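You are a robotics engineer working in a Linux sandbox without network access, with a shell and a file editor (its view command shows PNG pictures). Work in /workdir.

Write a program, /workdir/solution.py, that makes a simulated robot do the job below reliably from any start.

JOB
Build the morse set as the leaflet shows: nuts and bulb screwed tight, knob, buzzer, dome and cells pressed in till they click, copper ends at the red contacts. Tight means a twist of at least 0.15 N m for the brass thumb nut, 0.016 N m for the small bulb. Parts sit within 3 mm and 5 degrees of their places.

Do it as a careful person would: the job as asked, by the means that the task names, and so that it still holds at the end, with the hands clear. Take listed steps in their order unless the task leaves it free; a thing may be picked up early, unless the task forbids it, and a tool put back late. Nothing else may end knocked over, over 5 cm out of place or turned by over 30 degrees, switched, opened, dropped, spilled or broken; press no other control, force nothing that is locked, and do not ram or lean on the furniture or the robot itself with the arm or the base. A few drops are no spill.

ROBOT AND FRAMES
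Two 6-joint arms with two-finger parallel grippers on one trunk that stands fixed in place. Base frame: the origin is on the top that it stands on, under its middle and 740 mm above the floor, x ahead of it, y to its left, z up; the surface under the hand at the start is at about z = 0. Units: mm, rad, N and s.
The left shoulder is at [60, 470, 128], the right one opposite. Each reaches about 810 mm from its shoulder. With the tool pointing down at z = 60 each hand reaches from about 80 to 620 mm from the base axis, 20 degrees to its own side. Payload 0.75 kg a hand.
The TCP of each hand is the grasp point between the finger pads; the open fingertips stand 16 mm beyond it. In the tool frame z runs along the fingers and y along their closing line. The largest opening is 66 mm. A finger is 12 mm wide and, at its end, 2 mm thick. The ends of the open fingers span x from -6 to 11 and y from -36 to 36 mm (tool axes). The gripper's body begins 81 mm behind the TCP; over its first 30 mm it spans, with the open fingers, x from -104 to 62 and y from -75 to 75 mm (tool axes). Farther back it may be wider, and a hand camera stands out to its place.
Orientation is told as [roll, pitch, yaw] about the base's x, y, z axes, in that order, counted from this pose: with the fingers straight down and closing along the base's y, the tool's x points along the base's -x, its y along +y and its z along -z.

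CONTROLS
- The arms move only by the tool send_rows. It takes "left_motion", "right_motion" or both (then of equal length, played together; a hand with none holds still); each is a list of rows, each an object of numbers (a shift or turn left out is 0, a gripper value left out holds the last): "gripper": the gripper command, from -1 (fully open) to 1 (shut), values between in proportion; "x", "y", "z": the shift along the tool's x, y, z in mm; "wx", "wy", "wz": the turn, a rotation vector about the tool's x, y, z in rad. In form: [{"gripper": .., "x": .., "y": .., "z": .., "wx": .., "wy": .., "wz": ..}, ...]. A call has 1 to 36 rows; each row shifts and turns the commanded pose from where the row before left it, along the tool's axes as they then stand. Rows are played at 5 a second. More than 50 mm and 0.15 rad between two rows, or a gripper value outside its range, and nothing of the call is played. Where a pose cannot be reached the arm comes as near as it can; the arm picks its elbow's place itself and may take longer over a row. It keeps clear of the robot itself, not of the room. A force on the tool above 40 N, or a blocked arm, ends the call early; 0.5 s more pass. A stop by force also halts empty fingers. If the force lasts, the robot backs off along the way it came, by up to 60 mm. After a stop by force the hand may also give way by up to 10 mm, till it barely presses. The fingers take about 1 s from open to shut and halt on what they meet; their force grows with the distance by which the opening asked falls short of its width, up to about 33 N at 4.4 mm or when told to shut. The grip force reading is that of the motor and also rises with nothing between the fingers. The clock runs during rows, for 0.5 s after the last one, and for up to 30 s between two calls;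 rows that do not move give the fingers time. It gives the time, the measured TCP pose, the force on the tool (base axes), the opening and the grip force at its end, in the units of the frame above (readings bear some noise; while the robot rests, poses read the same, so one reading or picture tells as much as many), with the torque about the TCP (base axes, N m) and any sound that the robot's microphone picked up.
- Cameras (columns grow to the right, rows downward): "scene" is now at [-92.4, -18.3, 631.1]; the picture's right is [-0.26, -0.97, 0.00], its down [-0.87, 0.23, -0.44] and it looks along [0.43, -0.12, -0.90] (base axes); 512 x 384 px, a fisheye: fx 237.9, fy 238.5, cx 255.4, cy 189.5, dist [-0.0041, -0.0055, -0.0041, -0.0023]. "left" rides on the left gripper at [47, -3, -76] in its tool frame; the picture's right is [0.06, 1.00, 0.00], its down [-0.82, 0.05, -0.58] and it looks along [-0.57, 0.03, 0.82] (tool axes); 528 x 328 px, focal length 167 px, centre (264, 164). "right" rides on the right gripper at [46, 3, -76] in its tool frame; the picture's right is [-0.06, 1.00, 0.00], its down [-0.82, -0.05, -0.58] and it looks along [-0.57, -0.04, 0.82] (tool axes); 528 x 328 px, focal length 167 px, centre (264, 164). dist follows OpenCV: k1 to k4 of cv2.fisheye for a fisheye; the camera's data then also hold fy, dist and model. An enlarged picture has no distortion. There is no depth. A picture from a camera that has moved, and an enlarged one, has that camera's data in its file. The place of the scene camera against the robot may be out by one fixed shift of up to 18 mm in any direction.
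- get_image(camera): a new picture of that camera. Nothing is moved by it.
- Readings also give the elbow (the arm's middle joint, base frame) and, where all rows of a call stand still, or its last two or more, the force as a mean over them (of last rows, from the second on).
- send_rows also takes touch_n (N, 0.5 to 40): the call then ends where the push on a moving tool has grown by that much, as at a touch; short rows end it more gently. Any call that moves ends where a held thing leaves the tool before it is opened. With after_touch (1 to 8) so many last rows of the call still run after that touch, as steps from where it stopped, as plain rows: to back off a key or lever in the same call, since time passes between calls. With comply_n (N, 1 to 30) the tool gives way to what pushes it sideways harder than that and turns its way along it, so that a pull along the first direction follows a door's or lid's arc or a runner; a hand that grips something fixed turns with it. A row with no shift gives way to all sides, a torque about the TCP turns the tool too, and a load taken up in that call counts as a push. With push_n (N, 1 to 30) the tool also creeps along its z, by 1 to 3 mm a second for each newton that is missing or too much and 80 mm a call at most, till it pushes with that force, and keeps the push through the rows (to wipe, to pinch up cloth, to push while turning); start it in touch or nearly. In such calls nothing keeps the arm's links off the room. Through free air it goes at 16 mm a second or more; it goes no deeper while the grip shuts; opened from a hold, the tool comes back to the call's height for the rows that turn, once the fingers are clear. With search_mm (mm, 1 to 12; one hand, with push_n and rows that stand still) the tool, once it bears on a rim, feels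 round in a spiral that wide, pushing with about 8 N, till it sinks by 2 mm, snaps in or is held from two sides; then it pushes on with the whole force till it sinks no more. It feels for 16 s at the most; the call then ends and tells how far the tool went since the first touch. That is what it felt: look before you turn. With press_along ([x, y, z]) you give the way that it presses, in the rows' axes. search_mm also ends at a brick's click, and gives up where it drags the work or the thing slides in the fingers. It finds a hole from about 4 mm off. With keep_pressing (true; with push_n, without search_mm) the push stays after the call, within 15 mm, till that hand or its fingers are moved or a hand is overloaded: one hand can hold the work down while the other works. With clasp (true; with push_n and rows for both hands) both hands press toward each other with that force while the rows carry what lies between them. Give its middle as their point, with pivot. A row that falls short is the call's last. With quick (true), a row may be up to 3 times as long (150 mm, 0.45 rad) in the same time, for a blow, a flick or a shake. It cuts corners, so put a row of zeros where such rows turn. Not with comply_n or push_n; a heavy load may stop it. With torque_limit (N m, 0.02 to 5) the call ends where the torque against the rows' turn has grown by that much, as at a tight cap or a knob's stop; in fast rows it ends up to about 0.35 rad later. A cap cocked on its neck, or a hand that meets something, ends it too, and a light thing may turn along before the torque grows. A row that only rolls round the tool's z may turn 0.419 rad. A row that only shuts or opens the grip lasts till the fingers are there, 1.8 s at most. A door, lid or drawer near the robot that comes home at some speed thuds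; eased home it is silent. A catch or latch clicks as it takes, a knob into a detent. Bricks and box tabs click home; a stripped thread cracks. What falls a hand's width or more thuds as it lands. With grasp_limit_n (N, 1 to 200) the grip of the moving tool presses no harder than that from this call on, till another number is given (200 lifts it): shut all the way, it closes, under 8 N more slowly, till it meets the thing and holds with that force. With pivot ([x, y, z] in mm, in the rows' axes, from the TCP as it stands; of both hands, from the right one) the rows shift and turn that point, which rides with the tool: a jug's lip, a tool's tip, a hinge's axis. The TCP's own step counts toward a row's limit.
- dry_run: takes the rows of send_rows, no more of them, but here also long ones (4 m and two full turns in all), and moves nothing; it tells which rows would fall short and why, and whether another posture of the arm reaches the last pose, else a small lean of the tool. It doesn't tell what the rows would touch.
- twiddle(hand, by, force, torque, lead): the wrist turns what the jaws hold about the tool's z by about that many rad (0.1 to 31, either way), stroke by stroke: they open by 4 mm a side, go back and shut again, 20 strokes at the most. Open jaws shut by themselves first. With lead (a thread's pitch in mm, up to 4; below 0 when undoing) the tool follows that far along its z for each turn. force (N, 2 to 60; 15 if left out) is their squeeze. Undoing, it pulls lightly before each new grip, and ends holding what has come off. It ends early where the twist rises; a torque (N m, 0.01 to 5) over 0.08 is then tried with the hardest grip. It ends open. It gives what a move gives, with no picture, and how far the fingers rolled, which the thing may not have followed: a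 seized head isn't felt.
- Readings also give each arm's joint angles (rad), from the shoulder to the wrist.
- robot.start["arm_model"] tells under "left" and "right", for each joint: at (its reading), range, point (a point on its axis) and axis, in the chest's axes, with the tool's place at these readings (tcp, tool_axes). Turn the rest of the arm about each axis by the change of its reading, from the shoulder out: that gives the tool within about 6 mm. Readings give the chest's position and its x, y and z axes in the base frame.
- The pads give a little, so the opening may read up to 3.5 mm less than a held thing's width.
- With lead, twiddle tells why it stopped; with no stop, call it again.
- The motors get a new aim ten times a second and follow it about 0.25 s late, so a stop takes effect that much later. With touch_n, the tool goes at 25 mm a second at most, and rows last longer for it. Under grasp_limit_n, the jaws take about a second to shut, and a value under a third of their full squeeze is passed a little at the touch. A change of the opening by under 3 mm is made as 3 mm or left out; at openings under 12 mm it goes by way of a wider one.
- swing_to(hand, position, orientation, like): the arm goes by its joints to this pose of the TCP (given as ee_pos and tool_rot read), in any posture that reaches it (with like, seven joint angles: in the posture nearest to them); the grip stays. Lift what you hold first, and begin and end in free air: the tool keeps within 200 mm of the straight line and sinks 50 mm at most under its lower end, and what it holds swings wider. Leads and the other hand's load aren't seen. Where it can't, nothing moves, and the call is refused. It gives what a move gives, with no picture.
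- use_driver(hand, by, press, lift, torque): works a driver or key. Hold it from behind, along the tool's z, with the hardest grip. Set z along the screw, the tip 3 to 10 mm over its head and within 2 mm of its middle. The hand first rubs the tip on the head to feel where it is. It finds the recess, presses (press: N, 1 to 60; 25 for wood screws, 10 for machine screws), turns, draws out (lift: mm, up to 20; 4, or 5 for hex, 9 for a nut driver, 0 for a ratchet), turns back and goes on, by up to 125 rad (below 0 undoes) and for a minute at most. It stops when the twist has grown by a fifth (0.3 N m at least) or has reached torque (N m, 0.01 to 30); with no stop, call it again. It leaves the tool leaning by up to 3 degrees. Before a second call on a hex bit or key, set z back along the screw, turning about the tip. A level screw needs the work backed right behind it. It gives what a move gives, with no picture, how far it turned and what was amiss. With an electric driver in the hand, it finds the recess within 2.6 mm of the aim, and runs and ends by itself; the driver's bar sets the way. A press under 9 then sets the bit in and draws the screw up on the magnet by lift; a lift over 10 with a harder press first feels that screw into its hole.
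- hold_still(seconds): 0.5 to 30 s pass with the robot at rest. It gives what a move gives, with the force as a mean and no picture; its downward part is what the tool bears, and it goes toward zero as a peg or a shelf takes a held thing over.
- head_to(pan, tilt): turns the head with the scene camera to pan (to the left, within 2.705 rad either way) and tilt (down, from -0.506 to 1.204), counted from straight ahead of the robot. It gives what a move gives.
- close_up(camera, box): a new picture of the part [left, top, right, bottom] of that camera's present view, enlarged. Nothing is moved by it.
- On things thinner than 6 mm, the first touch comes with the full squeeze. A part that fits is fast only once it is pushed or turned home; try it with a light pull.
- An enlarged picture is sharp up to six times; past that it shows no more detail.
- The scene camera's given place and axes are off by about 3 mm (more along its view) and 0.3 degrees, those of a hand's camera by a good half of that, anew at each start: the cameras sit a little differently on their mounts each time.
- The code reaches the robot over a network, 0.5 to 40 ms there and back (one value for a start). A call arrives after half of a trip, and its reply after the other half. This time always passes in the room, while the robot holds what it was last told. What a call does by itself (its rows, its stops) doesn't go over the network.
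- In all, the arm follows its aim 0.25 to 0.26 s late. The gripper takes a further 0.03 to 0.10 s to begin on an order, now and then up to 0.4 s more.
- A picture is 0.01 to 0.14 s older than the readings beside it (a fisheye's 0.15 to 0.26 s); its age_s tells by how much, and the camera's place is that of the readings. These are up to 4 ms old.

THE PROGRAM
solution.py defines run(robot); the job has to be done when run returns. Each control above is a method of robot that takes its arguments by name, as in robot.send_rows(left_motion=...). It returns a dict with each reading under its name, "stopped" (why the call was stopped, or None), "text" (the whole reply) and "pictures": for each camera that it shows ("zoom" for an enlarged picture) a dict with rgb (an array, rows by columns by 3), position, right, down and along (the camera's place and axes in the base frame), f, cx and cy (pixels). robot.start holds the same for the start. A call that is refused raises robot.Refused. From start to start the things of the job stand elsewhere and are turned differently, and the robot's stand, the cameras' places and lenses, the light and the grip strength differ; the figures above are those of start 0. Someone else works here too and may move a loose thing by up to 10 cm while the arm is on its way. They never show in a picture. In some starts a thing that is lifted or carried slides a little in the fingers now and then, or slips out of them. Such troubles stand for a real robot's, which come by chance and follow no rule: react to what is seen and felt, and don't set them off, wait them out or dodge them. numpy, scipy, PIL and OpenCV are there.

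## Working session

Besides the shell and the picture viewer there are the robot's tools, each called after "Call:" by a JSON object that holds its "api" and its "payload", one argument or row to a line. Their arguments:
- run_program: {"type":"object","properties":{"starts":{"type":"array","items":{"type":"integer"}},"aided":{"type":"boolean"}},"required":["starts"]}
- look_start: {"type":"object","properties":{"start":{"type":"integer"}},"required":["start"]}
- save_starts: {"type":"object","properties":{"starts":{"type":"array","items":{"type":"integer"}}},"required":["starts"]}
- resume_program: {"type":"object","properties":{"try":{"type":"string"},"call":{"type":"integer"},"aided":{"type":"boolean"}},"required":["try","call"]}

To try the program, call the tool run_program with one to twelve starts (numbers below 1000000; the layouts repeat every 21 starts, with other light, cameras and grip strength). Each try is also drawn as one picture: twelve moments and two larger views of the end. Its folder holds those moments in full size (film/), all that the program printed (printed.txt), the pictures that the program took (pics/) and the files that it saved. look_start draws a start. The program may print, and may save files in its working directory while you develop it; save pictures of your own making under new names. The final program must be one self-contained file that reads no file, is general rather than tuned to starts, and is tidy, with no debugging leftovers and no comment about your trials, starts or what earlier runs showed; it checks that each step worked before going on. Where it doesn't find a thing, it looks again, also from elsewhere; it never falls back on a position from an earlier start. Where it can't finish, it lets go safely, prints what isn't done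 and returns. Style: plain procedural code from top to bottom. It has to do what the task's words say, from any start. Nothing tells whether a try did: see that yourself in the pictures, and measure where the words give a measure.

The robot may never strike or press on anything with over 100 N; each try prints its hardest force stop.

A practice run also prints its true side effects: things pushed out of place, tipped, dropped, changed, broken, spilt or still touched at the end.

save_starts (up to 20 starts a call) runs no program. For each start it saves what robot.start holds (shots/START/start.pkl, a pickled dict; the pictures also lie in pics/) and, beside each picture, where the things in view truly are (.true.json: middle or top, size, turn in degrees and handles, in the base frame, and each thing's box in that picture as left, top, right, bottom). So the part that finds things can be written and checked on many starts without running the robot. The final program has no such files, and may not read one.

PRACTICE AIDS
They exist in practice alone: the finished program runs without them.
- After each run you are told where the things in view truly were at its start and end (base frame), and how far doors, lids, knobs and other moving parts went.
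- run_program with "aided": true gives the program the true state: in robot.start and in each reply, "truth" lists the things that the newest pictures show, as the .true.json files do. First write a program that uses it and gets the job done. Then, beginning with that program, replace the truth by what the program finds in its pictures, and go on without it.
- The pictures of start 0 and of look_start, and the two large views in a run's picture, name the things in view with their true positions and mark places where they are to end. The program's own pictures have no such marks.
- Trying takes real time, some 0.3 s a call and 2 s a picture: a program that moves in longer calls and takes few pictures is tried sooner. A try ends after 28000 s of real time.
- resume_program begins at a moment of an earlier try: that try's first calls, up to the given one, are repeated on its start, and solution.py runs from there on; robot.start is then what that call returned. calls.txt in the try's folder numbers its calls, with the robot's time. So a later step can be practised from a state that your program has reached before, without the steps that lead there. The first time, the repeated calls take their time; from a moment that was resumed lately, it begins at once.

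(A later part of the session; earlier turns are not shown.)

```bash
cd /workdir && cat dev/job.py
```

```text
from plan import *

# ---------------------------------------------------------------- getting ready


def survey(arms):
    """Finds the board and the loose parts anew, with both arms out of the way."""
    robot, scene = arms[0]['robot'], arms[0]['scene']
    for arm in arms:
        park(arm)
    pictures = scene_pictures(robot)
    for p in pictures: snap('scene', p)  # DEV
    if not find_board(scene, pictures):
        raise Trouble('the board is not in sight')
    wanted = [name for name in SEATS if name not in scene['fitted']][any(arm['held'] for arm in arms):]
    scene['loose'] = []
    find_parts(scene, pictures, map(kind, wanted))


def calibrate(arm):
    """Learns the arm's errors from views of the board with the hand turned four ways."""
    side, seen = 1 if arm['hand'] == 'left' else -1, 0
    for x, y, z, yaw in ((-40, 0, 20, 0), (-30, 10, 10, -1.4), (-40, 30, 10, 1.2), (20, 20, 2, -2.4)):
        spot = apply(board_pose(arm['scene']['place']), (x * side, y, safe_height(arm) + z))
        path = route(arm, pointing_down(spot, yaw * side), safe_height(arm))
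        if path is not None:
            follow(arm, path, 66)
            if seen:
                seen += look_at_board(arm, [photograph(arm)], (0.1, 0.05)) is not None
            elif find_mount(arm):
                seen += look_at_board(arm, [photograph(arm)], (0.5, 0.2), 30) is not None
    if seen < 2:
        raise Trouble('the hand does not see the board')
    arm['calibrated'] = True


def take_over(arms, arm):
    for other in arms:
        if other is not arm:
            park(other)
    if not arm['calibrated']:
        calibrate(arm)


# ---------------------------------------------------------------- taking a part


def locate(arm, thing, search):
    """Measures where a loose part lies; tells how far that is from where it was thought to be."""
    shape, guess = SHAPES[thing['kind']], thing['pose']
    picture = photograph(arm, corners_of(shape, guess), 8 + 1.2 * search)
    spread = scatter((2 + search, 2 + search, 0.5), (0.3, 0.3, 2 + search / 6))
    T, share = look_at_part(arm, [picture], thing['kind'], guess, spread, obstacles(arm['scene'], thing), search)
    if share < 0.5:
        raise Trouble('the %s is not where it was' % thing['kind'])
    step = gap(guess, T) * (1, 1, 0, 0, 0, PARTS[thing['kind']]['alike'] <= 2)
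    thing['pose'] = nudged(guess, step)
    return np.linalg.norm(step[:2])


def check_grip(arm):
    name = arm['held'][0]
    if abs(arm['width'] - PARTS[kind(name)]['width']) > 3:
        arm['held'] = None
        raise Trouble('the %s is not in the fingers' % kind(name))


def measure_held(arm, pictures, around, loosely):
    """Measures how the part sits in the fingers, where it may have slid or tilted."""
    name, held = arm['held']
    about_tips = carried(pose((-3, 0, -16)) @ held)
    fits = []
    for mm, degrees, reaches in (((0.5, 0.25, 0.3), (0.3, 0.4, 0.3), (1, 0.6, 0.5)),
                                 ((2, 0.3, 2), (0.4, 4, 0.4), (3, 2, 1, 0.6, 0.6)))[:1 + loosely]:
        spread = about_tips @ scatter(mm, degrees) @ about_tips.T
        T, share = look_at_part(arm, pictures, name, hand_pose(arm) @ held, spread, around, 0, reaches)
        fits.append((share - 0.03 * len(fits), T))
    share, T = max(fits, key=lambda fit: fit[0])
    if share < 0.5:
        raise Trouble('the %s does not sit in the fingers as it should' % kind(name))
    arm['held'] = name, inverse(hand_pose(arm)) @ T
    note('  held', arm['held'][1][:3, 3], np.degrees(Rotation.from_matrix(arm['held'][1][:3, :3] @ DOWN).as_euler('xyz')))


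def close_on(arm, name, T, grasp):
    """Lowers the open fingers around the part that lies at this pose, and shuts them."""
    target = T @ grasp
    move(arm, (raised(target, 19), 2), (target, 2))
    home_in(arm, target, 1.2, 1.2, 4)
    if np.hypot(*miss(arm, target)) > 3.6:
        raise Trouble('the fingers do not get down around the %s' % kind(name))
    relax(arm)
    held = inverse(hand_pose(arm)) @ T
    set_fingers(arm, 0, grasp_limit_n=PARTS[kind(name)]['squeeze'])
    held[1, 3] = 0
    arm['held'] = name, held
    check_grip(arm)


def plan_errand(arms, name, thing, attempt):
    """Chooses an arm and a grasp that take the thing to its seat, or else to the relay spot."""
    scene = arms[0]['scene']
    board, seat = board_pose(scene['place']), scene['seats'][name]
    spot = pose((*RELAY, BOARD_TOP - corners_of(SHAPES[kind(name)], np.eye(4))[:, 2].min()), seat[:3, :3])
    pitches = (0, -0.3, 0.3, -0.55, 0.55)
    choices = [(seat, [0], EASY), (seat, [0], FAIR), (spot, [0], FAIR), (seat, [0], TIGHT), (spot, pitches, TIGHT)]
    for goal, pitches, ease in choices:
        plan = None if goal is spot and thing.get('relayed') else plan_transfer(arms, thing, board @ goal, pitches, 1.1 * attempt, ease)
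        if plan:
            arm, grasp, thing['pose'], end = plan
            note('PLAN', name, arm['hand'], 'direct' if goal is seat else 'relay', ease['margin'], np.degrees([yaw_of(thing['pose'] @ grasp), yaw_of(end @ grasp)]))
            return arm, {'thing': thing, 'grasp': grasp, 'seat': inverse(board) @ end, 'direct': goal is seat, 'setbacks': 0}
    raise Trouble('no hand can take the %s where it lies' % kind(name))


def fetch(arms, name, attempt):
    """Picks up a loose part of this kind; gives the arm that holds it."""
    scene = arms[0]['scene']
    things = [thing for thing in scene['loose'] if thing['kind'] == kind(name)]
    if not things:
        raise Trouble('no %s is in sight' % kind(name))
    thing = min(things, key=lambda t: np.linalg.norm(t['pose'][:2, 3] - scene['place'][:2]))
    for _ in range(4):
        arm, errand = plan_errand(arms, name, thing, attempt)
        take_over(arms, arm)
        travel(arm, raised(thing['pose'] @ errand['grasp'], 55), 66)
        if locate(arm, thing, 25) < 15:
            break
    else:
        raise Trouble('the %s does not stay put' % kind(name))
    move(arm, (raised(thing['pose'] @ errand['grasp'], 22), 10), opening=PARTS[kind(name)]['open'])
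    locate(arm, thing, 3)
    close_on(arm, name, thing['pose'], errand['grasp'])
    scene['loose'] = [other for other in scene['loose'] if other is not thing]
    arm['errand'], arm['clicked'], here = errand, False, hand_pose(arm)
    move(arm, (raised(here, 18), 2.5), (raised(here, max(30, safe_height(arm) - here[2, 3])), 10))
    check_grip(arm)
    return arm


# ---------------------------------------------------------------- fitting a part


def sight(arm, seat, loosely=False):
    """Measures the board and the held part; gives the seat's pose."""
    check_grip(arm)
    name, held = arm['held']
    shape, scene = SHAPES[kind(name)], arm['scene']
    both = np.r_[corners_of(shape, hand_pose(arm) @ held), corners_of(shape, board_pose(scene['place']) @ seat)]
    pictures = [photograph(arm), photograph(arm, both)]
    board = track_board(arm, pictures)
    measure_held(arm, pictures, [(assembly(scene), board)], loosely)
    note('  off seat', gap(board @ seat, hand_pose(arm) @ arm['held'][1]) * [1, 1, 1, 57.3, 57.3, 57.3])
    return board @ seat


def holding_at(arm, T, height):
    """The hand's pose that has the held part so far above this pose."""
    return raised(T @ inverse(arm['held'][1]), height)


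def way_in(sort):
    """The steps into the seat, as shifts along the part and heights.

    A cell first lowers its flat end between the walls, using the room beside its nub, and then slides back."""
    entry, stop = PARTS[sort]['entry'], PARTS[sort]['stop']
    if sort == 'cell':
        return [[(1, entry + 2.5), (1, 12)], [(-0.4, 11.5), (0, stop)]]
    return [[(0, entry + 2.5), (0, max(entry - 6, stop))]] + [[(0, stop)]] * (entry - 6 > stop)


def lower(arm, goal, steps):
    """Lowers the held part step by step; False if something holds it up."""
    for legs in steps:
        targets = [holding_at(arm, goal @ pose((shift, 0, 0)), height) for shift, height in legs]
        move(arm, *[(target, 1.4) for target in targets])
        if miss(arm, targets[-1])[1] > 3.5:
            return False
    return True


def put_on(arm, seat, steps):
    """Brings the held part over its seat and lowers it; gives the seat's pose."""
    hover, stop = steps[0][0][1] + 3.5, steps[-1][-1][1]
    travel(arm, holding_at(arm, board_pose(arm['scene']['place']) @ seat, hover + 7))
    for _ in range(6):
        goal = sight(arm, seat, True)
        move(arm, (holding_at(arm, goal @ pose((steps[0][0][0], 0, 0)), hover), 1.5))
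        goal = sight(arm, seat)
        if lower(arm, goal, steps):
            goal = sight(arm, seat, True)
            off = (hand_pose(arm) @ arm['held'][1] - goal)[:3, 3]
            if np.hypot(*off[:2]) < 2 and off[2] < stop + 2.5:
                return goal
        move(arm, (holding_at(arm, goal, hover + 6), 2.5))
    raise Trouble('the %s does not go on' % kind(arm['held'][0]))


def let_go(arm, opening):
    relax(arm)
    set_fingers(arm, opening)
    arm['held'] = None
    move(arm, (raised(hand_pose(arm), 24), 4))


def set_down(arm, T):
    """Lays the held part down loosely at this pose."""
    thing = arm['errand']['thing']
    travel(arm, holding_at(arm, T, 16))
    move(arm, (holding_at(arm, T, 0), 2))
    let_go(arm, PARTS[thing['kind']]['open'])
    thing['pose'], arm['errand'] = T, None
    arm['scene']['loose'].append(thing)


def press_home(arm, goal):
    name, target = arm['held'][0], holding_at(arm, goal, 0)
    for force in (5, 10, 16, 22, 28):
        if not arm['clicked']:
            press(arm, target, force)
    if not arm['clicked']:
        arm['held'] = None
        raise Trouble('the %s does not click in' % kind(name))


def look_at_fitted(arm, name, seat, height):
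    """The seat's pose, and the step from it to the part (None if unseen), which should stand so high above it."""
    shape, scene = SHAPES[kind(name)], arm['scene']
    above = raised(seat, height)
    pictures = [photograph(arm), photograph(arm, corners_of(shape, board_pose(scene['place']) @ above), 14)]
    board = track_board(arm, pictures, [(shape, above)])
    T, share = look_at_part(arm, pictures, name, board @ above, scatter((1.5, 1.5, 2), 1.5), [(assembly(scene), board)])
    note('  fitted', gap(board @ seat, T) * [1, 1, 1, 57.3, 57.3, 57.3])
    return board @ seat, gap(board @ seat, T) if share > 0.55 else None


# ---------------------------------------------------------------- screwing a part down


def stroke_range(arm):
    """The yaws between which the hand can roll here, from counterclockwise to clockwise."""
    yaw, limits = yaw_of(hand_pose(arm)), []
    for way in (1, -1):
        for limit in way * np.arange(2.4, -1, -0.4):
            path = [arm['joints'] + arm['spin'] * angle for angle in np.linspace(0, yaw - limit, 8)]
            if abs(path[-1][5]) < 2.9 and dry_run(arm, path):
                limits.append(limit)
                break
    if len(limits) < 2 or limits[0] - limits[1] < 0.7:
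        raise Trouble('the hand has no room to turn')
    note('strokes', yaw, limits)
    return limits


def regrip(arm, name, height, yaw, aside):
    """Opens, rolls back, looks, and brings the open fingers around the part again; gives its axis and its height."""
    part = PARTS[kind(name)]
    relax(arm)
    roll(arm, yaw_of(hand_pose(arm)) - yaw, 0.4, part['width'] + 11)
    settle_aim(arm)
    goal, off = look_at_fitted(arm, name, SEATS[name], max(0, height - 0.5))
    if off is None:
        raise Trouble('the %s is not in its place' % kind(name))
    home_in(arm, pointing_down(goal[:3, 3] + (part['tips'] - 0.5) * UP, yaw) @ pose((-aside, 0, -16)), 0.9, 1.3)
    return goal[:3, 3], off[2]


def stroke(arm, angle, rate, axis, home):
    """Shuts the fingers and turns; a little off the axis, which works against the creeping of the light board."""
    free = roll(arm, angle, rate, 0, axis + np.clip((home - axis) / 6, -0.6, 0.6), torque_limit=0.11)
    note('  stroke', 'twist', twist(arm), free, arm['scene']['place'])
    return free


def screw_nut(arm, name, height, first, last, home):
    """Runs the nut down until it resists, then tightens it in small steps until the wrist feels enough twist."""
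    for _ in range(int(70 / (first - last)) + 2):
        axis, height = regrip(arm, name, height, first, 1)
        if stroke(arm, first - last, 0.25 if height > 2.5 else 0.13, axis, home) and twist(arm) < 0.17:
            continue
        axis, height = regrip(arm, name, height, min(first, last + 2), 3.5)
        if height < 2.5:
            set_fingers(arm, 0)
            press(arm, hand_pose(arm), 6)
            for _ in range(8):
                roll(arm, 0.08, 0.1, about=axis)
                note('    twist', twist(arm), arm['width'], arm['reading'][arm['hand'] + '_moment'])
                if twist(arm) > NUT_TWIST:
                    return
    raise Trouble('the nut does not get tight')


def screw_bulb(arm, name, height, first, last, home):
    """Turns the bulb with a light grip until it is down and the fingers slide on the glass."""
    heights, stiff = [height], False
    for _ in range(int(40 / (first - last)) + 3):
        axis, height = regrip(arm, name, heights[-1], first, 1.5)
        earlier = heights[max(0, len(heights) - int(np.ceil(3 / (first - last))))]
        if stiff and height < 2.8 and earlier - height < 0.35:
            return
        heights.append(height)
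        stiff = not stroke(arm, first - last, 0.25, axis, home) or twist(arm) > BULB_TWIST
    raise Trouble('the bulb does not get tight')


def screw_home(arm, goal):
    name, held = arm['held']
    height = (hand_pose(arm) @ held - goal)[2, 3]
    first, last = stroke_range(arm)
    if height > 3:
        press(arm, holding_at(arm, goal, min(height, PARTS[kind(name)]['stop'])), 2)
        roll(arm, yaw_of(hand_pose(arm)) - last, 0.2, about=goal[:3, 3])
    arm['held'] = None
    (screw_bulb if name == 'bulb' else screw_nut)(arm, name, height, first, last, goal[:3, 3])


# ---------------------------------------------------------------- the job

ATTEMPTS = 5


def retake(arm, name):
    """Takes hold of a part again that was left on its seat; gives the seat's pose, or None if it is not there."""
    part, errand = PARTS[kind(name)], arm['errand']
    above = raised(board_pose(arm['scene']['place']) @ errand['seat'] @ errand['grasp'], part['stop'] + 22)
    travel(arm, above, part['open'])
    for height in (0, part['stop']):
        goal, off = look_at_fitted(arm, name, errand['seat'], height)
        if off is not None and np.hypot(*off[:2]) < 2.5 and np.abs(off[3:]).max() < 0.07:
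            close_on(arm, name, goal @ pose(off[:3]), errand['grasp'])
            return goal
    arm['errand'] = None
    return None


def bring(arms, name, attempt):
    """Gets the part onto its seat, by way of the relay spot if need be; gives the arm that holds it, and the seat."""
    for arm in arms:
        if arm['errand'] and arm['errand']['direct'] and not arm['held']:
            goal = retake(arm, name)
            if goal is not None:
                return arm, goal
    for _ in range(4):
        arm = next((arm for arm in arms if arm['held']), None) or fetch(arms, name, attempt)
        errand = arm['errand']
        if errand['direct']:
            return arm, put_on(arm, errand['seat'], way_in(kind(name)))
        set_down(arm, board_pose(arm['scene']['place']) @ errand['seat'])
        errand['thing']['relayed'] = True
    raise Trouble('no hand can bring the %s to its place' % kind(name))


def fit_part(arms, name, attempt):
    part = PARTS[kind(name)]
    if name == 'knob' and not any(arm['errand'] for arm in arms):
        measure_strip(arms, arms[0])
    arm, goal = bring(arms, name, attempt)
    if part['fix'] == 'press':
        press_home(arm, goal)
    if part['fix'] == 'screw':
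        screw_home(arm, goal)
    let_go(arm, part['open'])
    seat = arm['errand']['seat']
    _, off = look_at_fitted(arm, name, seat, 0)
    if off is None or np.hypot(*off[:2]) > 2.9 or abs(off[2]) > 4.5 or np.abs(off[3:]).max() > 0.08:
        raise Trouble('the %s does not sit right' % kind(name))
    arm['scene']['fitted'][name], arm['errand'] = placed(SHAPES[kind(name)], seat, 0.4), None


def measure_strip(arms, arm):
    """Measures how the nuts have clamped the strip, whose holes have some play; the knob's seat goes with it."""
    scene, seat = arm['scene'], SEATS['strip']
    take_over(arms, arm)
    travel(arm, pointing_down(apply(board_pose(scene['place']), (5, 0, safe_height(arm)))), 66)
    pictures = [photograph(arm), photograph(arm, corners_of(SHAPES['strip'], board_pose(scene['place']) @ seat))]
    board = track_board(arm, pictures)
    about_studs = carried(inverse(SEATS['spacer']) @ seat)
    spread = about_studs @ scatter((0.6, 0.6, 0.3), (0.1, 0.2, 1.0)) @ about_studs.T
    T, share = look_at_part(arm, pictures, 'strip', board @ seat, spread, [(assembly(scene, 'strip'), board)])
    if share > 0.55:
        seat = nudged(seat, gap(board @ seat, T) * (1, 1, 0, 0, 0, 1))
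        scene['fitted']['strip'] = placed(SHAPES['strip'], seat, 1.0)
        scene['seats']['knob'] = seat @ inverse(SEATS['strip']) @ SEATS['knob']
        note('KNOB SEAT', scene['seats']['knob'][:3, 3])


def back_off(arms, patience):
    """Frees the hands after a trouble. A held part stays in the fingers, unless it has had too many setbacks."""
    for arm in arms:
        after_stop(arm)
        if arm['held'] and abs(arm['width'] - PARTS[kind(arm['held'][0])]['width']) > 3:
            arm['held'] = None
        if arm['held']:
            arm['errand']['setbacks'] += 1
            if arm['errand']['setbacks'] > patience:
                set_down(arm, arm['errand']['thing']['pose'])
        elif hand_pose(arm)[2, 3] < safe_height(arm):
            let_go(arm, min(66, arm['width'] + 14))


def run(robot):
    scene = {'place': np.array([170.0, 0, -np.pi / 2]), 'leaflet': pose((400, 0, 0)), 'trays': [], 'loose': [],
             'fitted': {}, 'seats': dict(SEATS)}
    arms = [new_arm(robot, hand, scene) for hand in HANDS]
    build(arms)


def build(arms):
    scene = arms[0]['scene']
    for name in SEATS:
        if name in scene['fitted']: continue  # DEV
        dump(arms, name)  # DEV
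        for attempt in range(ATTEMPTS):
            try:
                if attempt:
                    back_off(arms, 2)
                if attempt or not scene['loose']:
                    survey(arms)
                fit_part(arms, name, attempt)
                break
            except Trouble as trouble:
                print('%s: %s' % (name, trouble))
                note('TROUBLE', name, trouble, 'call', CALLS[0])
        else:
            break
    finish(arms)


def finish(arms):
    """Lets go, takes the hands away, and tells what is left to do."""
    try:
        back_off(arms, 0)
        for arm in arms:
            park(arm)
    except Trouble as trouble:
        print('The hands are not parked: %s' % trouble)
    left = [name for name in SEATS if name not in arms[0]['scene']['fitted']]
    print('Not done: ' + ', '.join(left) if left else 'The morse set is built.')


# DEV
def dump(arms, tag):
    import pickle
    pickle.dump([{k: v for k, v in a.items() if k not in ('robot', 'reading')} | {'calls': CALLS[0]} for a in arms], open(tag.replace(' ', '') + '.pkl', 'wb'))
    note('STEP', tag, 'call', CALLS[0], 'time', arms[0]['reading']['time'], arms[1]['reading']['time'])
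def load(robot, path):
    import pickle
    arms = pickle.load(open(path, 'rb'))
    for a in arms: a['robot'] = robot; a['reading'] = {'time': 0}; a.setdefault('errand', None)
    CALLS[0] = arms[0].get('calls', 88)
    return arms
# END
```

```bash
cd /workdir && cat dev/find.py dev/see.py
```

```text
from see import *

# ---------------------------------------------------------------- finding things on the table

GRID = 2.0
TABLE = np.stack(np.meshgrid(np.arange(-60, 520, GRID), np.arange(-560, 560, GRID), indexing='ij'), -1)


def likeness(colours):
    """How much each colour looks like each material, from 0 to 1."""
    def features(rgb):
        return np.log(rgb + 20) @ np.array([[0.15, 1, 0], [0.15, -1, 0.8], [0.15, 0, -0.8]])

    a, b = features(colours.astype(np.float32)), features(PALETTE)
    distance = (a ** 2).sum(-1)[..., None] - 2 * a @ b.T + (b ** 2).sum(-1)
    weights = np.exp(-distance / 0.04)
    weights[..., [DARK, BLACK]] = weights[..., [DARK, BLACK]].max(-1, keepdims=True)
    return (weights / np.maximum(weights.max(-1, keepdims=True), 0.05)).astype(np.float32)


def margin_in(picture, points):
    """How many pixels inside the picture's border these points lie."""
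    pixels = project(picture, apply(inverse(picture['pose']), points))
    return np.minimum(pixels, picture['rgb'].shape[1::-1] - pixels).min(-1), pixels


def top_view(pictures, height):
    """The materials at this height, seen from straight above; later pictures cover earlier ones."""
    points = np.concatenate([TABLE, np.full_like(TABLE[..., :1], height)], -1)
    view = np.zeros(points.shape, np.float32)
    for picture in pictures:
        margin, pixels = margin_in(picture, points)
        view[margin > 2] = colours_at(picture, pixels)[margin > 2]
    return likeness(view)


def stencils(shape, rest):
    """For each material a filter that answers to the shape from above, and against more of the same around it."""
    half = int(np.linalg.norm(corners_of(shape, rest)[:, :2], axis=1).max() / GRID) + 6
    steps = np.arange(-half, half + 1) * GRID
    flat = np.stack(np.meshgrid(steps, steps, indexing='ij'), -1).reshape(-1, 2)
    depth, material, _ = cast_rays([(shape, pose((0, 0, -5000)) @ rest)], np.column_stack([flat / 5000, -np.ones(len(flat))]))
    material, inside = material.reshape(2 * half + 1, -1), np.isfinite(depth).reshape(2 * half + 1, -1).astype(np.uint8)
    counts = np.bincount(material[material != ANY])
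    band = cv2.dilate(inside, np.ones((9, 9))) > cv2.dilate(inside, np.ones((3, 3)))
    filters = {m: (material == m) / np.sqrt(counts[m]) / np.sqrt(counts).sum() for m in np.flatnonzero(counts > 0.02 * counts.sum())}
    filters[counts.argmax()] = filters[counts.argmax()] - 0.7 * band / band.sum()
    return filters


def candidates(view, shape, rest, turns, count, allowed=True, apart=20):
    """The places and turns at which the top view looks most like the shape."""
    filters, scores = stencils(shape, rest), []
    for turn in turns:
        score = 0
        for material, stencil in filters.items():
            middle = (len(stencil) - 1) / 2
            spin = cv2.getRotationMatrix2D((middle, middle), np.degrees(turn), 1)
            score = score + cv2.filter2D(view[..., material], -1, cv2.warpAffine(stencil, spin, stencil.shape),
                                         borderType=cv2.BORDER_CONSTANT)
        scores.append(score)
    best, which = np.max(scores, 0) * allowed, np.argmax(scores, 0)
    found = []
    for _ in range(count):
        cell = np.unravel_index(best.argmax(), best.shape)
        found.append(pose((*TABLE[cell], 0), (0, 0, turns[which[cell]])) @ rest)
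        best[np.linalg.norm(TABLE - TABLE[cell], axis=-1) < apart] = -1
    return found


def agreement(picture, shape, T, others):
    """How far the picture shows the shape's colours where it should, and where nothing else explains them."""
    pixels = project(picture, apply(T, np.concatenate([s['corners'] for s in shape])))
    spots = np.stack(np.meshgrid(*np.linspace(pixels.min(0), pixels.max(0), 40).T), -1)
    rays = rays_at(picture, spots.reshape(-1, 2))
    (_, material, owner), behind = cast_rays([(shape, T), *others], rays), cast_rays(others, rays)[1]
    own = np.isin(owner, [id(s) for s in shape]) & (material != ANY)
    alike = likeness(colours_at(picture, spots)).reshape(len(own), -1)
    return (alike[own, material[own]] * (material != behind)[own]).mean() if own.any() else 0.0


def best_picture(pictures, shape, T):
    return max(pictures, key=lambda picture: min(margin_in(picture, corners_of(shape, T))[0].min(), 5) * picture['f'])


def confirm(pictures, shape, guess, around, height_doubt=2.0, tilt_doubt=0.3):
    """Fits a candidate in the picture that shows it best; gives its merit and its pose."""
    picture = best_picture(pictures, shape, guess)
    to_camera = inverse(picture['pose'])
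    others = [(body, to_camera @ T) for body, T in around]
    level = carried(pose(-middle_of(shape, guess)) @ guess)
    spread = level @ scatter((10, 10, height_doubt), (tilt_doubt, tilt_doubt, max(8, tilt_doubt))) @ level.T
    T = slide_shape(picture, shape, to_camera @ guess, 6, others, 1.0)[0]
    reaches = (4, 3, 2, 1.5) + (1.5, 1, 0.8) * (tilt_doubt > 1)
    T, share, _ = fit_shape([picture], shape, to_camera @ guess, spread, others, reaches, T)
    return share * agreement(picture, shape, T, others), picture['pose'] @ T


def attitude(sort, T):
    """A part's heading, pitch and roll, leaving out any turn of a round part about its own axis."""
    if PARTS[sort]['alike'] > 2:
        return np.array([np.arctan2(T[1, 2], T[0, 2]), np.arccos(np.clip(T[2, 2], -1, 1)), 0])
    return np.array([heading(T), -np.arcsin(np.clip(T[2, 0], -1, 1)), np.arctan2(T[2, 1], T[2, 2]) * (sort != 'cell')])


def posed(sort, middle, angles):
    """The pose of a part that has its middle here, and this heading, pitch and roll."""
    return pose(middle, Rotation.from_euler('ZYX', angles).as_matrix()) @ pose(-middle_of(SHAPES[sort], np.eye(4)))


def recognise(pictures, sort, guess, around, reach, count):
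    """The merit and the pose of a part within reach (mm) of the guess, which may lie in any way.

    The pose that explains the most edges wins; those in which the part would be at rest on a flat top are favoured."""
    shape = [dict(s, trust=float(s['trust'] > 0)) for s in SHAPES[sort]]
    picture, middle = best_picture(pictures, shape, guess), middle_of(shape, guess)
    to_camera = inverse(picture['pose'])
    others = [(body, to_camera @ T) for body, T in around]
    pixels = reach * picture['f'] / apply(to_camera, middle)[2]
    slid = [slide_shape(picture, shape, to_camera @ posed(sort, middle, angles), pixels, others, max(1, pixels / 14))
            for angles in np.radians(TUMBLES.get(sort, ANY_TILT)) + (heading(guess), 0, 0)]
    fits = []
    for T, _ in sorted(slid, key=lambda found: -found[1])[:count]:
        fits.append((*confirm([picture], shape, picture['pose'] @ T, around, 4, 12), 0.72))
        turn, *tilts = attitude(sort, fits[-1][1])
        stance = min(np.radians(STANCES[sort]), key=lambda stance: np.abs(stance - tilts).sum())
        T = grounded(sort, posed(sort, middle_of(shape, fits[-1][1]), (turn, *stance)), picture['pose'][:3, 3], around)
        fits.append((*confirm([picture], shape, T, around), 1))
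    merit, T, _ = max(fits, key=lambda fit: fit[2] * fit[0] * len(outline(picture, shape, to_camera @ fit[1], others)['points']) ** 0.5)
    return merit, posed(sort, middle_of(shape, T), attitude(sort, T))


def heading(T):
    return np.arctan2(T[1, 0], T[0, 0])


def turned(T, angle):
    return T @ pose(rotation=(0, 0, angle))


def clearance(bodies, others):
    """About how near the edges and middles of these bodies come to the others; below 0 they overlap."""
    points = np.concatenate([apply(T, np.r_[s['points'][::3], [s['middle']]]) for shape, T in bodies for s in shape])
    least = 30.0
    for shape, T in others:
        local = apply(inverse(T), points)
        for s in shape:
            near = local[np.linalg.norm(local - s['middle'], axis=1) < s['radius'] + least]
            if len(near):
                least = min(least, (near @ s['planes'][:, :3].T + s['planes'][:, 3]).max(1).min())
    return least


def obstacles(scene, apart_from=None):
    return ([(TABLE_TOP, np.eye(4)), (assembly(scene), board_pose(scene['place'])), (LEAFLET, scene['leaflet'])]
            + scene['trays'] + [(SHAPES[thing['kind']], thing['pose']) for thing in scene['loose'] if thing is not apart_from])


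def settled(shape, T, around, tilt=0.0):
    """The shape's pose once it has sunk onto what is under it, in the lowest place nearby, tilting this far at most."""
    points, middle = apply(T, np.concatenate([s['points'][::4] for s in shape])), middle_of(shape, T)
    shifts = 2.0 * np.array([(x, y) for x in range(-2, 3) for y in range(-2, 3) if abs(x) + abs(y) < 3])
    flat = (points[:, :2] - middle[:2] + shifts[:, None]).reshape(-1, 2)
    above = pose((-middle[0], -middle[1], -1e5))
    depth = cast_rays([(body, above @ U) for body, U in around], np.column_stack([flat / 1e5, -np.ones(len(flat))]))[0]
    levers = np.column_stack([np.ones(len(points)), points[:, :2] - middle[:2]])
    sinkings = [linprog((1, 0, 0), -levers, points[:, 2] - ground, bounds=[(None, None)] + [(-tilt, tilt)] * 2).x
                if tilt else np.r_[(ground - points[:, 2]).max(), 0, 0] for ground in (1e5 - depth).reshape(len(shifts), -1)]
    rise, slope_x, slope_y = min(sinkings, key=lambda sinking: sinking[0])
    return pose(middle + rise * UP, (slope_y, -slope_x, 0)) @ pose(-middle) @ T


def scene_pictures(robot):
    """Three enlarged pictures from the head that cover the work's part of the table."""
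    robot.head_to(pan=0, tilt=1.2)
    whole, pictures = robot.get_image(camera='scene')['pictures']['scene'], []
    for y in (260, -290, 0):
        ray = apply(inverse(camera_pose(whole)), (170, y, 10))
        middle = whole['f'] * np.arctan2(np.hypot(*ray[:2]), ray[2]) * unit(ray[:2]) + (whole['cx'], whole['cy'])
        window = np.r_[middle - 70, middle + 70].round().astype(int).tolist()
        pictures.append(robot.close_up(camera='scene', box=window)['pictures']['zoom'])
        pictures[-1]['pose'] = camera_pose(pictures[-1])
    CALLS[0] += 5  # DEV
    return pictures


def free_table(scene, eye):
    """The cells of the top view where things can lie, and which the leaflet does not hide from this eye."""
    cells = np.concatenate([TABLE, 0 * TABLE[..., :1]], -1).reshape(-1, 3)
    leaflet = pose(-eye) @ scene['leaflet'] @ pose((-16, 0, 0))
    allowed = np.isinf(cast_rays([(LEAFLET, leaflet)], cells - eye)[0]).reshape(TABLE.shape[:2])
    for middle, radius in ROBOT_FEET:
        allowed &= np.linalg.norm(TABLE - middle, axis=-1) > radius
    return allowed


def find_board(scene, pictures):
    """Finds the board, the leaflet and the trays. The board's apparent size tells how high the camera truly is."""
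    shape, table = assembly(scene), [(TABLE_TOP, np.eye(4))]
    guesses = candidates(top_view(pictures, BOARD_TOP), shape, np.eye(4), np.radians(np.arange(0, 360, 5)), 4)
    merit, board = max((confirm(pictures, shape, T, [], 12) for T in guesses + [board_pose(scene['place'])]), key=lambda f: f[0])
    note('scene board', merit, board[:3, 3], np.degrees(heading(board)))
    if merit < 0.4:
        return False
    spots = apply(board, [(x, y, BOARD_TOP) for x in range(-60, 41, 10) for y in (-30, -20, -10)])
    light = np.median(colours_at(pictures[-1], margin_in(pictures[-1], spots)[1][None])[0], 0) / COLOURS['wood']
    note('light', light)
    for picture in pictures:
        picture['pose'], picture['smooth'] = raised(picture['pose'], -board[2, 3]), picture['smooth'] / light.astype(np.float32)
    scene['place'], scene['trays'] = np.r_[board[:2, 3], heading(board)], []
    scene['leaflet'] = candidates(top_view(pictures, 0), LEAFLET_FOOT, np.eye(4), np.radians(np.arange(-40, 41, 2)), 1)[0]
    view, allowed = top_view(pictures, 9), free_table(scene, pictures[-1]['pose'][:3, 3])
    for tray in (KEY_TRAY, LAMP_TRAY):
        guesses = candidates(view, tray, np.eye(4), np.radians(np.arange(-45, 46, 3)), 2, allowed, 150)
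        merit, T = max((confirm(pictures, tray, T, table, 0.5) for T in guesses), key=lambda f: f[0])
        note('scene tray', merit, T[:3, 3], np.degrees(heading(T)))
        if merit > 0.3:
            scene['trays'].append((tray, board_pose((*T[:2, 3], heading(T)))))
            allowed &= np.linalg.norm(TABLE - T[:2, 3], axis=-1) > 150
    return True


def grounded(sort, T, eye, around):
    """Moves a part along the line of sight until it rests on what is under it."""
    shape, tilt = SHAPES[sort], 0.2 * (sort in ('spacer', 'strip'))
    middle = middle_of(shape, T)
    rise = middle_of(shape, settled(shape, T, around, tilt))[2] - middle[2]
    return settled(shape, pose((middle - eye) * rise / (middle - eye)[2]) @ T, around, tilt)


def sightings(pictures, sort, around, allowed, fallen):
    """Merits and poses of what looks like a part of this kind, which stands upright unless it may have fallen."""
    shape, eye = SHAPES[sort], pictures[-1]['pose'][:3, 3]
    rest = pose((STRIP_REST if sort == 'strip' else TRAY_FLOOR - corners_of(shape, np.eye(4))[:, 2].min()) * UP)
    heights = corners_of(shape, rest)[:, 2]
    view = top_view(pictures, 0.7 * heights.max() + 0.3 * heights.min())
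    turns = np.radians(np.arange(0, 360, PARTS[sort]['turn step']))
    found = []
    for guess in candidates(view, shape, rest, turns, 14 if len(turns) == 1 else 5, allowed):
        guess = grounded(sort, guess, eye, around)
        if fallen:
            found.append(recognise(pictures, sort, guess, around, 12, 3))
        else:
            fits = [confirm(pictures, shape, turned(guess, a), around) for a in (0, np.pi)[:1 + (PARTS[sort]['alike'] == 1)]]
            found += [(merit, pose(T[:3, 3], (0, 0, heading(T)))) for merit, T in fits]
    return [(merit, grounded(sort, T, eye, around)) for merit, T in found if merit > (0.3 if fallen else 0.4)]


def find_parts(scene, pictures, wanted, fallen=None):
    """Adds to the loose parts those of the wanted kinds that these pictures show; one kind may have fallen."""
    around, allowed, wanted = obstacles(scene), free_table(scene, pictures[-1]['pose'][:3, 3]), list(wanted)
    found = [(merit, T, sort) for sort in dict.fromkeys(wanted)
             for merit, T in sightings(pictures, sort, around, allowed, sort == fallen)]
    for merit, T, sort in sorted(found, key=lambda f: -f[0]):
        mistaken = any(sort == other and np.linalg.norm(middle_of(SHAPES[sort], T) - spot) < 15 for other, spot in scene['mistakes'])
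        if sort in wanted and not mistaken and clearance([(SHAPES[sort], T)], around) > -3:
            note('scene', sort, merit, middle_of(SHAPES[sort], T), np.degrees(attitude(sort, T)))
            scene['loose'].append({'kind': sort, 'pose': T, 'fallen': sort == fallen})
            around.append((SHAPES[sort], T))
            wanted.remove(sort)
from arm import *

# ---------------------------------------------------------------- looking with a hand's camera


def scatter(mm, degrees):
    """The covariance of a pose that is unsure by so much along and about its axes."""
    return np.diag(np.r_[np.broadcast_to(mm, 3), np.radians(np.broadcast_to(degrees, 3))] ** 2)


def camera_at(arm):
    return hand_pose(arm) @ arm['mount']


def photograph(arm, points=None, margin=8):
    """A picture from the hand: the whole view, or the part of it that holds these points."""
    if points is None:
        picture = arm['robot'].get_image(camera=arm['hand'])['pictures'][arm['hand']]
    else:
        lens = arm['lens']
        size = np.array(lens['rgb'].shape[1::-1])
        pixels = np.clip(project(lens, apply(inverse(camera_at(arm)), points)), 0, size)
        half = size / 2 * np.clip(((np.ptp(pixels, axis=0) + 2 * margin) / size).max(), 0.22, 0.9)
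        middle = np.clip((pixels.min(0) + pixels.max(0)) / 2, half, size - half)
        window = np.r_[middle - half, middle + half].round().astype(int).tolist()
        picture = arm['robot'].close_up(camera=arm['hand'], box=window)['pictures']['zoom']
    CALLS[0] += 1  # DEV
    arm['joints'] = solve_joints(arm, camera_pose(picture) @ inverse(arm['read mount']), arm['joints'])
    return picture


def hand_bodies(arm, with_part=True):
    """The fingers and what they hold, as the camera sees them."""
    to_camera = inverse(arm['mount'])
    if arm['held'] is None:
        return [(finger_shape(arm['width']), to_camera)]
    name, T = arm['held']
    return [(finger_shape(arm['width'] + 1), to_camera)] + [(SHAPES[kind(name)], to_camera @ T)] * with_part


def kind(name):
    return name.split()[0]


def find_mount(arm):
    """Finds where the camera sits, from the open fingers in its picture."""
    fingers, guess = finger_shape(arm['width']), inverse(arm['read mount'])
    pictures = [photograph(arm), photograph(arm, apply(hand_pose(arm), [(0, -45, 16), (0, 45, 16), (0, 0, -10)]))]
    fits = [fit_shape(pictures, fingers, guess, scatter(3, 0.15), start=nudged(guess, np.r_[shift, 0, 0, 0]))
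            for shift in [(0, 0, 0), (3, 0, -2), (-3, 0, 2), (2, 0, 3), (-2, 0, -3)]]
    T, share, _ = max(fits, key=lambda fit: fit[1])
    note('mount', gap(guess, T), [round(f[1], 2) for f in fits])
    snap('mount', pictures[1], [(fingers, T)])
    if share > 0.8:
        arm['mount'] = inverse(T)
    return share > 0.8


def board_pose(place):
    return pose((place[0], place[1], 0), (0, 0, place[2]))


def assembly(scene, apart_from=None):
    """The board with the parts that are on it so far."""
    return BOARD + [s for name, shape in scene['fitted'].items() if name != apart_from for s in shape]


def look_at_board(arm, pictures, drift, search=0, also=()):
    """The board's pose as these pictures show it, or None.

    The arm's errors and the board's place (x, y, turn) are estimated together, as in a Kalman filter;
    drift is how far the board may have gone since the last look (mm, degrees)."""
    scene = arm['scene']
    shape = assembly(scene) + UNDER_BOARD
    state = np.r_[arm['errors'], scene['place']]

    def expected(x):
        return inverse(hand_pose(arm, errors=x[:12]) @ arm['mount']) @ board_pose(x[12:])

    guess = expected(state)
    slopes = np.column_stack([gap(guess, expected(state + 1e-5 * step)) / 1e-5 for step in np.eye(15)])
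    doubt = arm['doubt'] + np.diag(np.r_[np.zeros(12), drift[0], drift[0], np.radians(drift[1])] ** 2)
    to_board = carried(arm['mount'] @ guess)
    spread = slopes @ doubt @ slopes.T + to_board @ scatter(0.3, 0.15) @ to_board.T

    def hiding(T):
        return hand_bodies(arm) + [(part, T @ seat) for part, seat in also]

    T = guess
    if search:
        turns = [pose(rotation=guess[:3, 2] * angle) @ guess for angle in (-0.09, -0.045, 0, 0.045, 0.09)]
        T = max((slide_shape(pictures[0], shape, turn, search, hiding(turn)) for turn in turns), key=lambda s: s[1])[0]
        T = fit_shape(pictures[:1], shape, guess, spread, hiding(T), (6, 5, 4, 3, 2), T)[0]
    T, share, information = fit_shape(pictures, shape, guess, spread, hiding(T), (4, 2.5, 1.5, 0.8, 0.8), T)
    note('board', share, gap(guess, T) * [1, 1, 1, 57.3, 57.3, 57.3], 'sd', np.sqrt(np.diag(np.linalg.inv(information + np.linalg.inv(spread)))) * [1, 1, 1, 57.3, 57.3, 57.3])
    snap('board', pictures[0], [(shape, T)], hiding(T))
    if share < 0.55:
        return None
    gain = doubt @ slopes.T @ np.linalg.inv(spread)
    state = state + gain @ gap(guess, T)
    arm['doubt'] = doubt - gain @ (spread - np.linalg.inv(np.linalg.inv(spread) + information)) @ gain.T
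    arm['errors'], scene['place'] = state[:12], state[12:]
    note('  errors', np.degrees(state[:6]), state[6:9], np.degrees(state[9:12]), state[12:14], np.degrees(state[14]))
    return camera_at(arm) @ T


def track_board(arm, pictures, also=()):
    for drift, search in (((1.0, 0.4), 0), ((10, 3), 24), ((25, 5), 54)):
        board = look_at_board(arm, pictures, drift, search, also)
        if board is not None:
            return board
    raise Trouble('the board is not where it was')


def look_at_part(arm, pictures, name, expected, spread, around=(), search=0, reaches=(3, 2, 1, 0.6, 0.6)):
    """A part's pose and the share of its outline that these pictures show; around lists what else is there."""
    to_camera = inverse(camera_at(arm))
    shape, guess = SHAPES[kind(name)], to_camera @ expected
    others = hand_bodies(arm, False) + [(body, to_camera @ T) for body, T in around]
    T = guess
    if search:
        pixels = search * pictures[0]['f'] / np.linalg.norm(guess[:3, 3])
        T = slide_shape(pictures[0], shape, guess, pixels, others, max(1.5, pixels / 16))[0]
    T, share, information = fit_shape(pictures, shape, guess, spread, others, reaches, T)
    note(name, share, gap(guess, T) * [1, 1, 1, 57.3, 57.3, 57.3], 'sd', np.sqrt(np.diag(np.linalg.inv(information + np.linalg.inv(spread)))) * [1, 1, 1, 57.3, 57.3, 57.3])
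    snap(name, pictures[-1], [(shape, T)], others)
    return camera_at(arm) @ T, share


# DEV
SNAPS = [0]
def snap(tag, picture, bodies=(), others=()):
    import os
    os.makedirs('snap', exist_ok=True)
    im = cv2.resize(picture['rgb'], None, fx=1.5, fy=1.5, interpolation=cv2.INTER_CUBIC)
    for i, (sh, T) in enumerate(bodies):
        for p in outline(picture, sh, T, [b for j, b in enumerate(bodies) if j != i] + list(others))['pixels']:
            x, y = (p * 1.5).astype(int); im[y, x] = [(0, 255, 255), (255, 0, 255), (0, 255, 0)][i % 3]
    SNAPS[0] += 1
    cv2.putText(im, '%d %s' % (SNAPS[0], tag), (4, 16), 0, 0.55, (255, 255, 0), 1)
    cv2.imwrite('snap/%03d.jpg' % SNAPS[0], im[..., ::-1], [cv2.IMWRITE_JPEG_QUALITY, 93, cv2.IMWRITE_JPEG_SAMPLING_FACTOR, cv2.IMWRITE_JPEG_SAMPLING_FACTOR_444])
    note('      snap', SNAPS[0], tag)
# END
```

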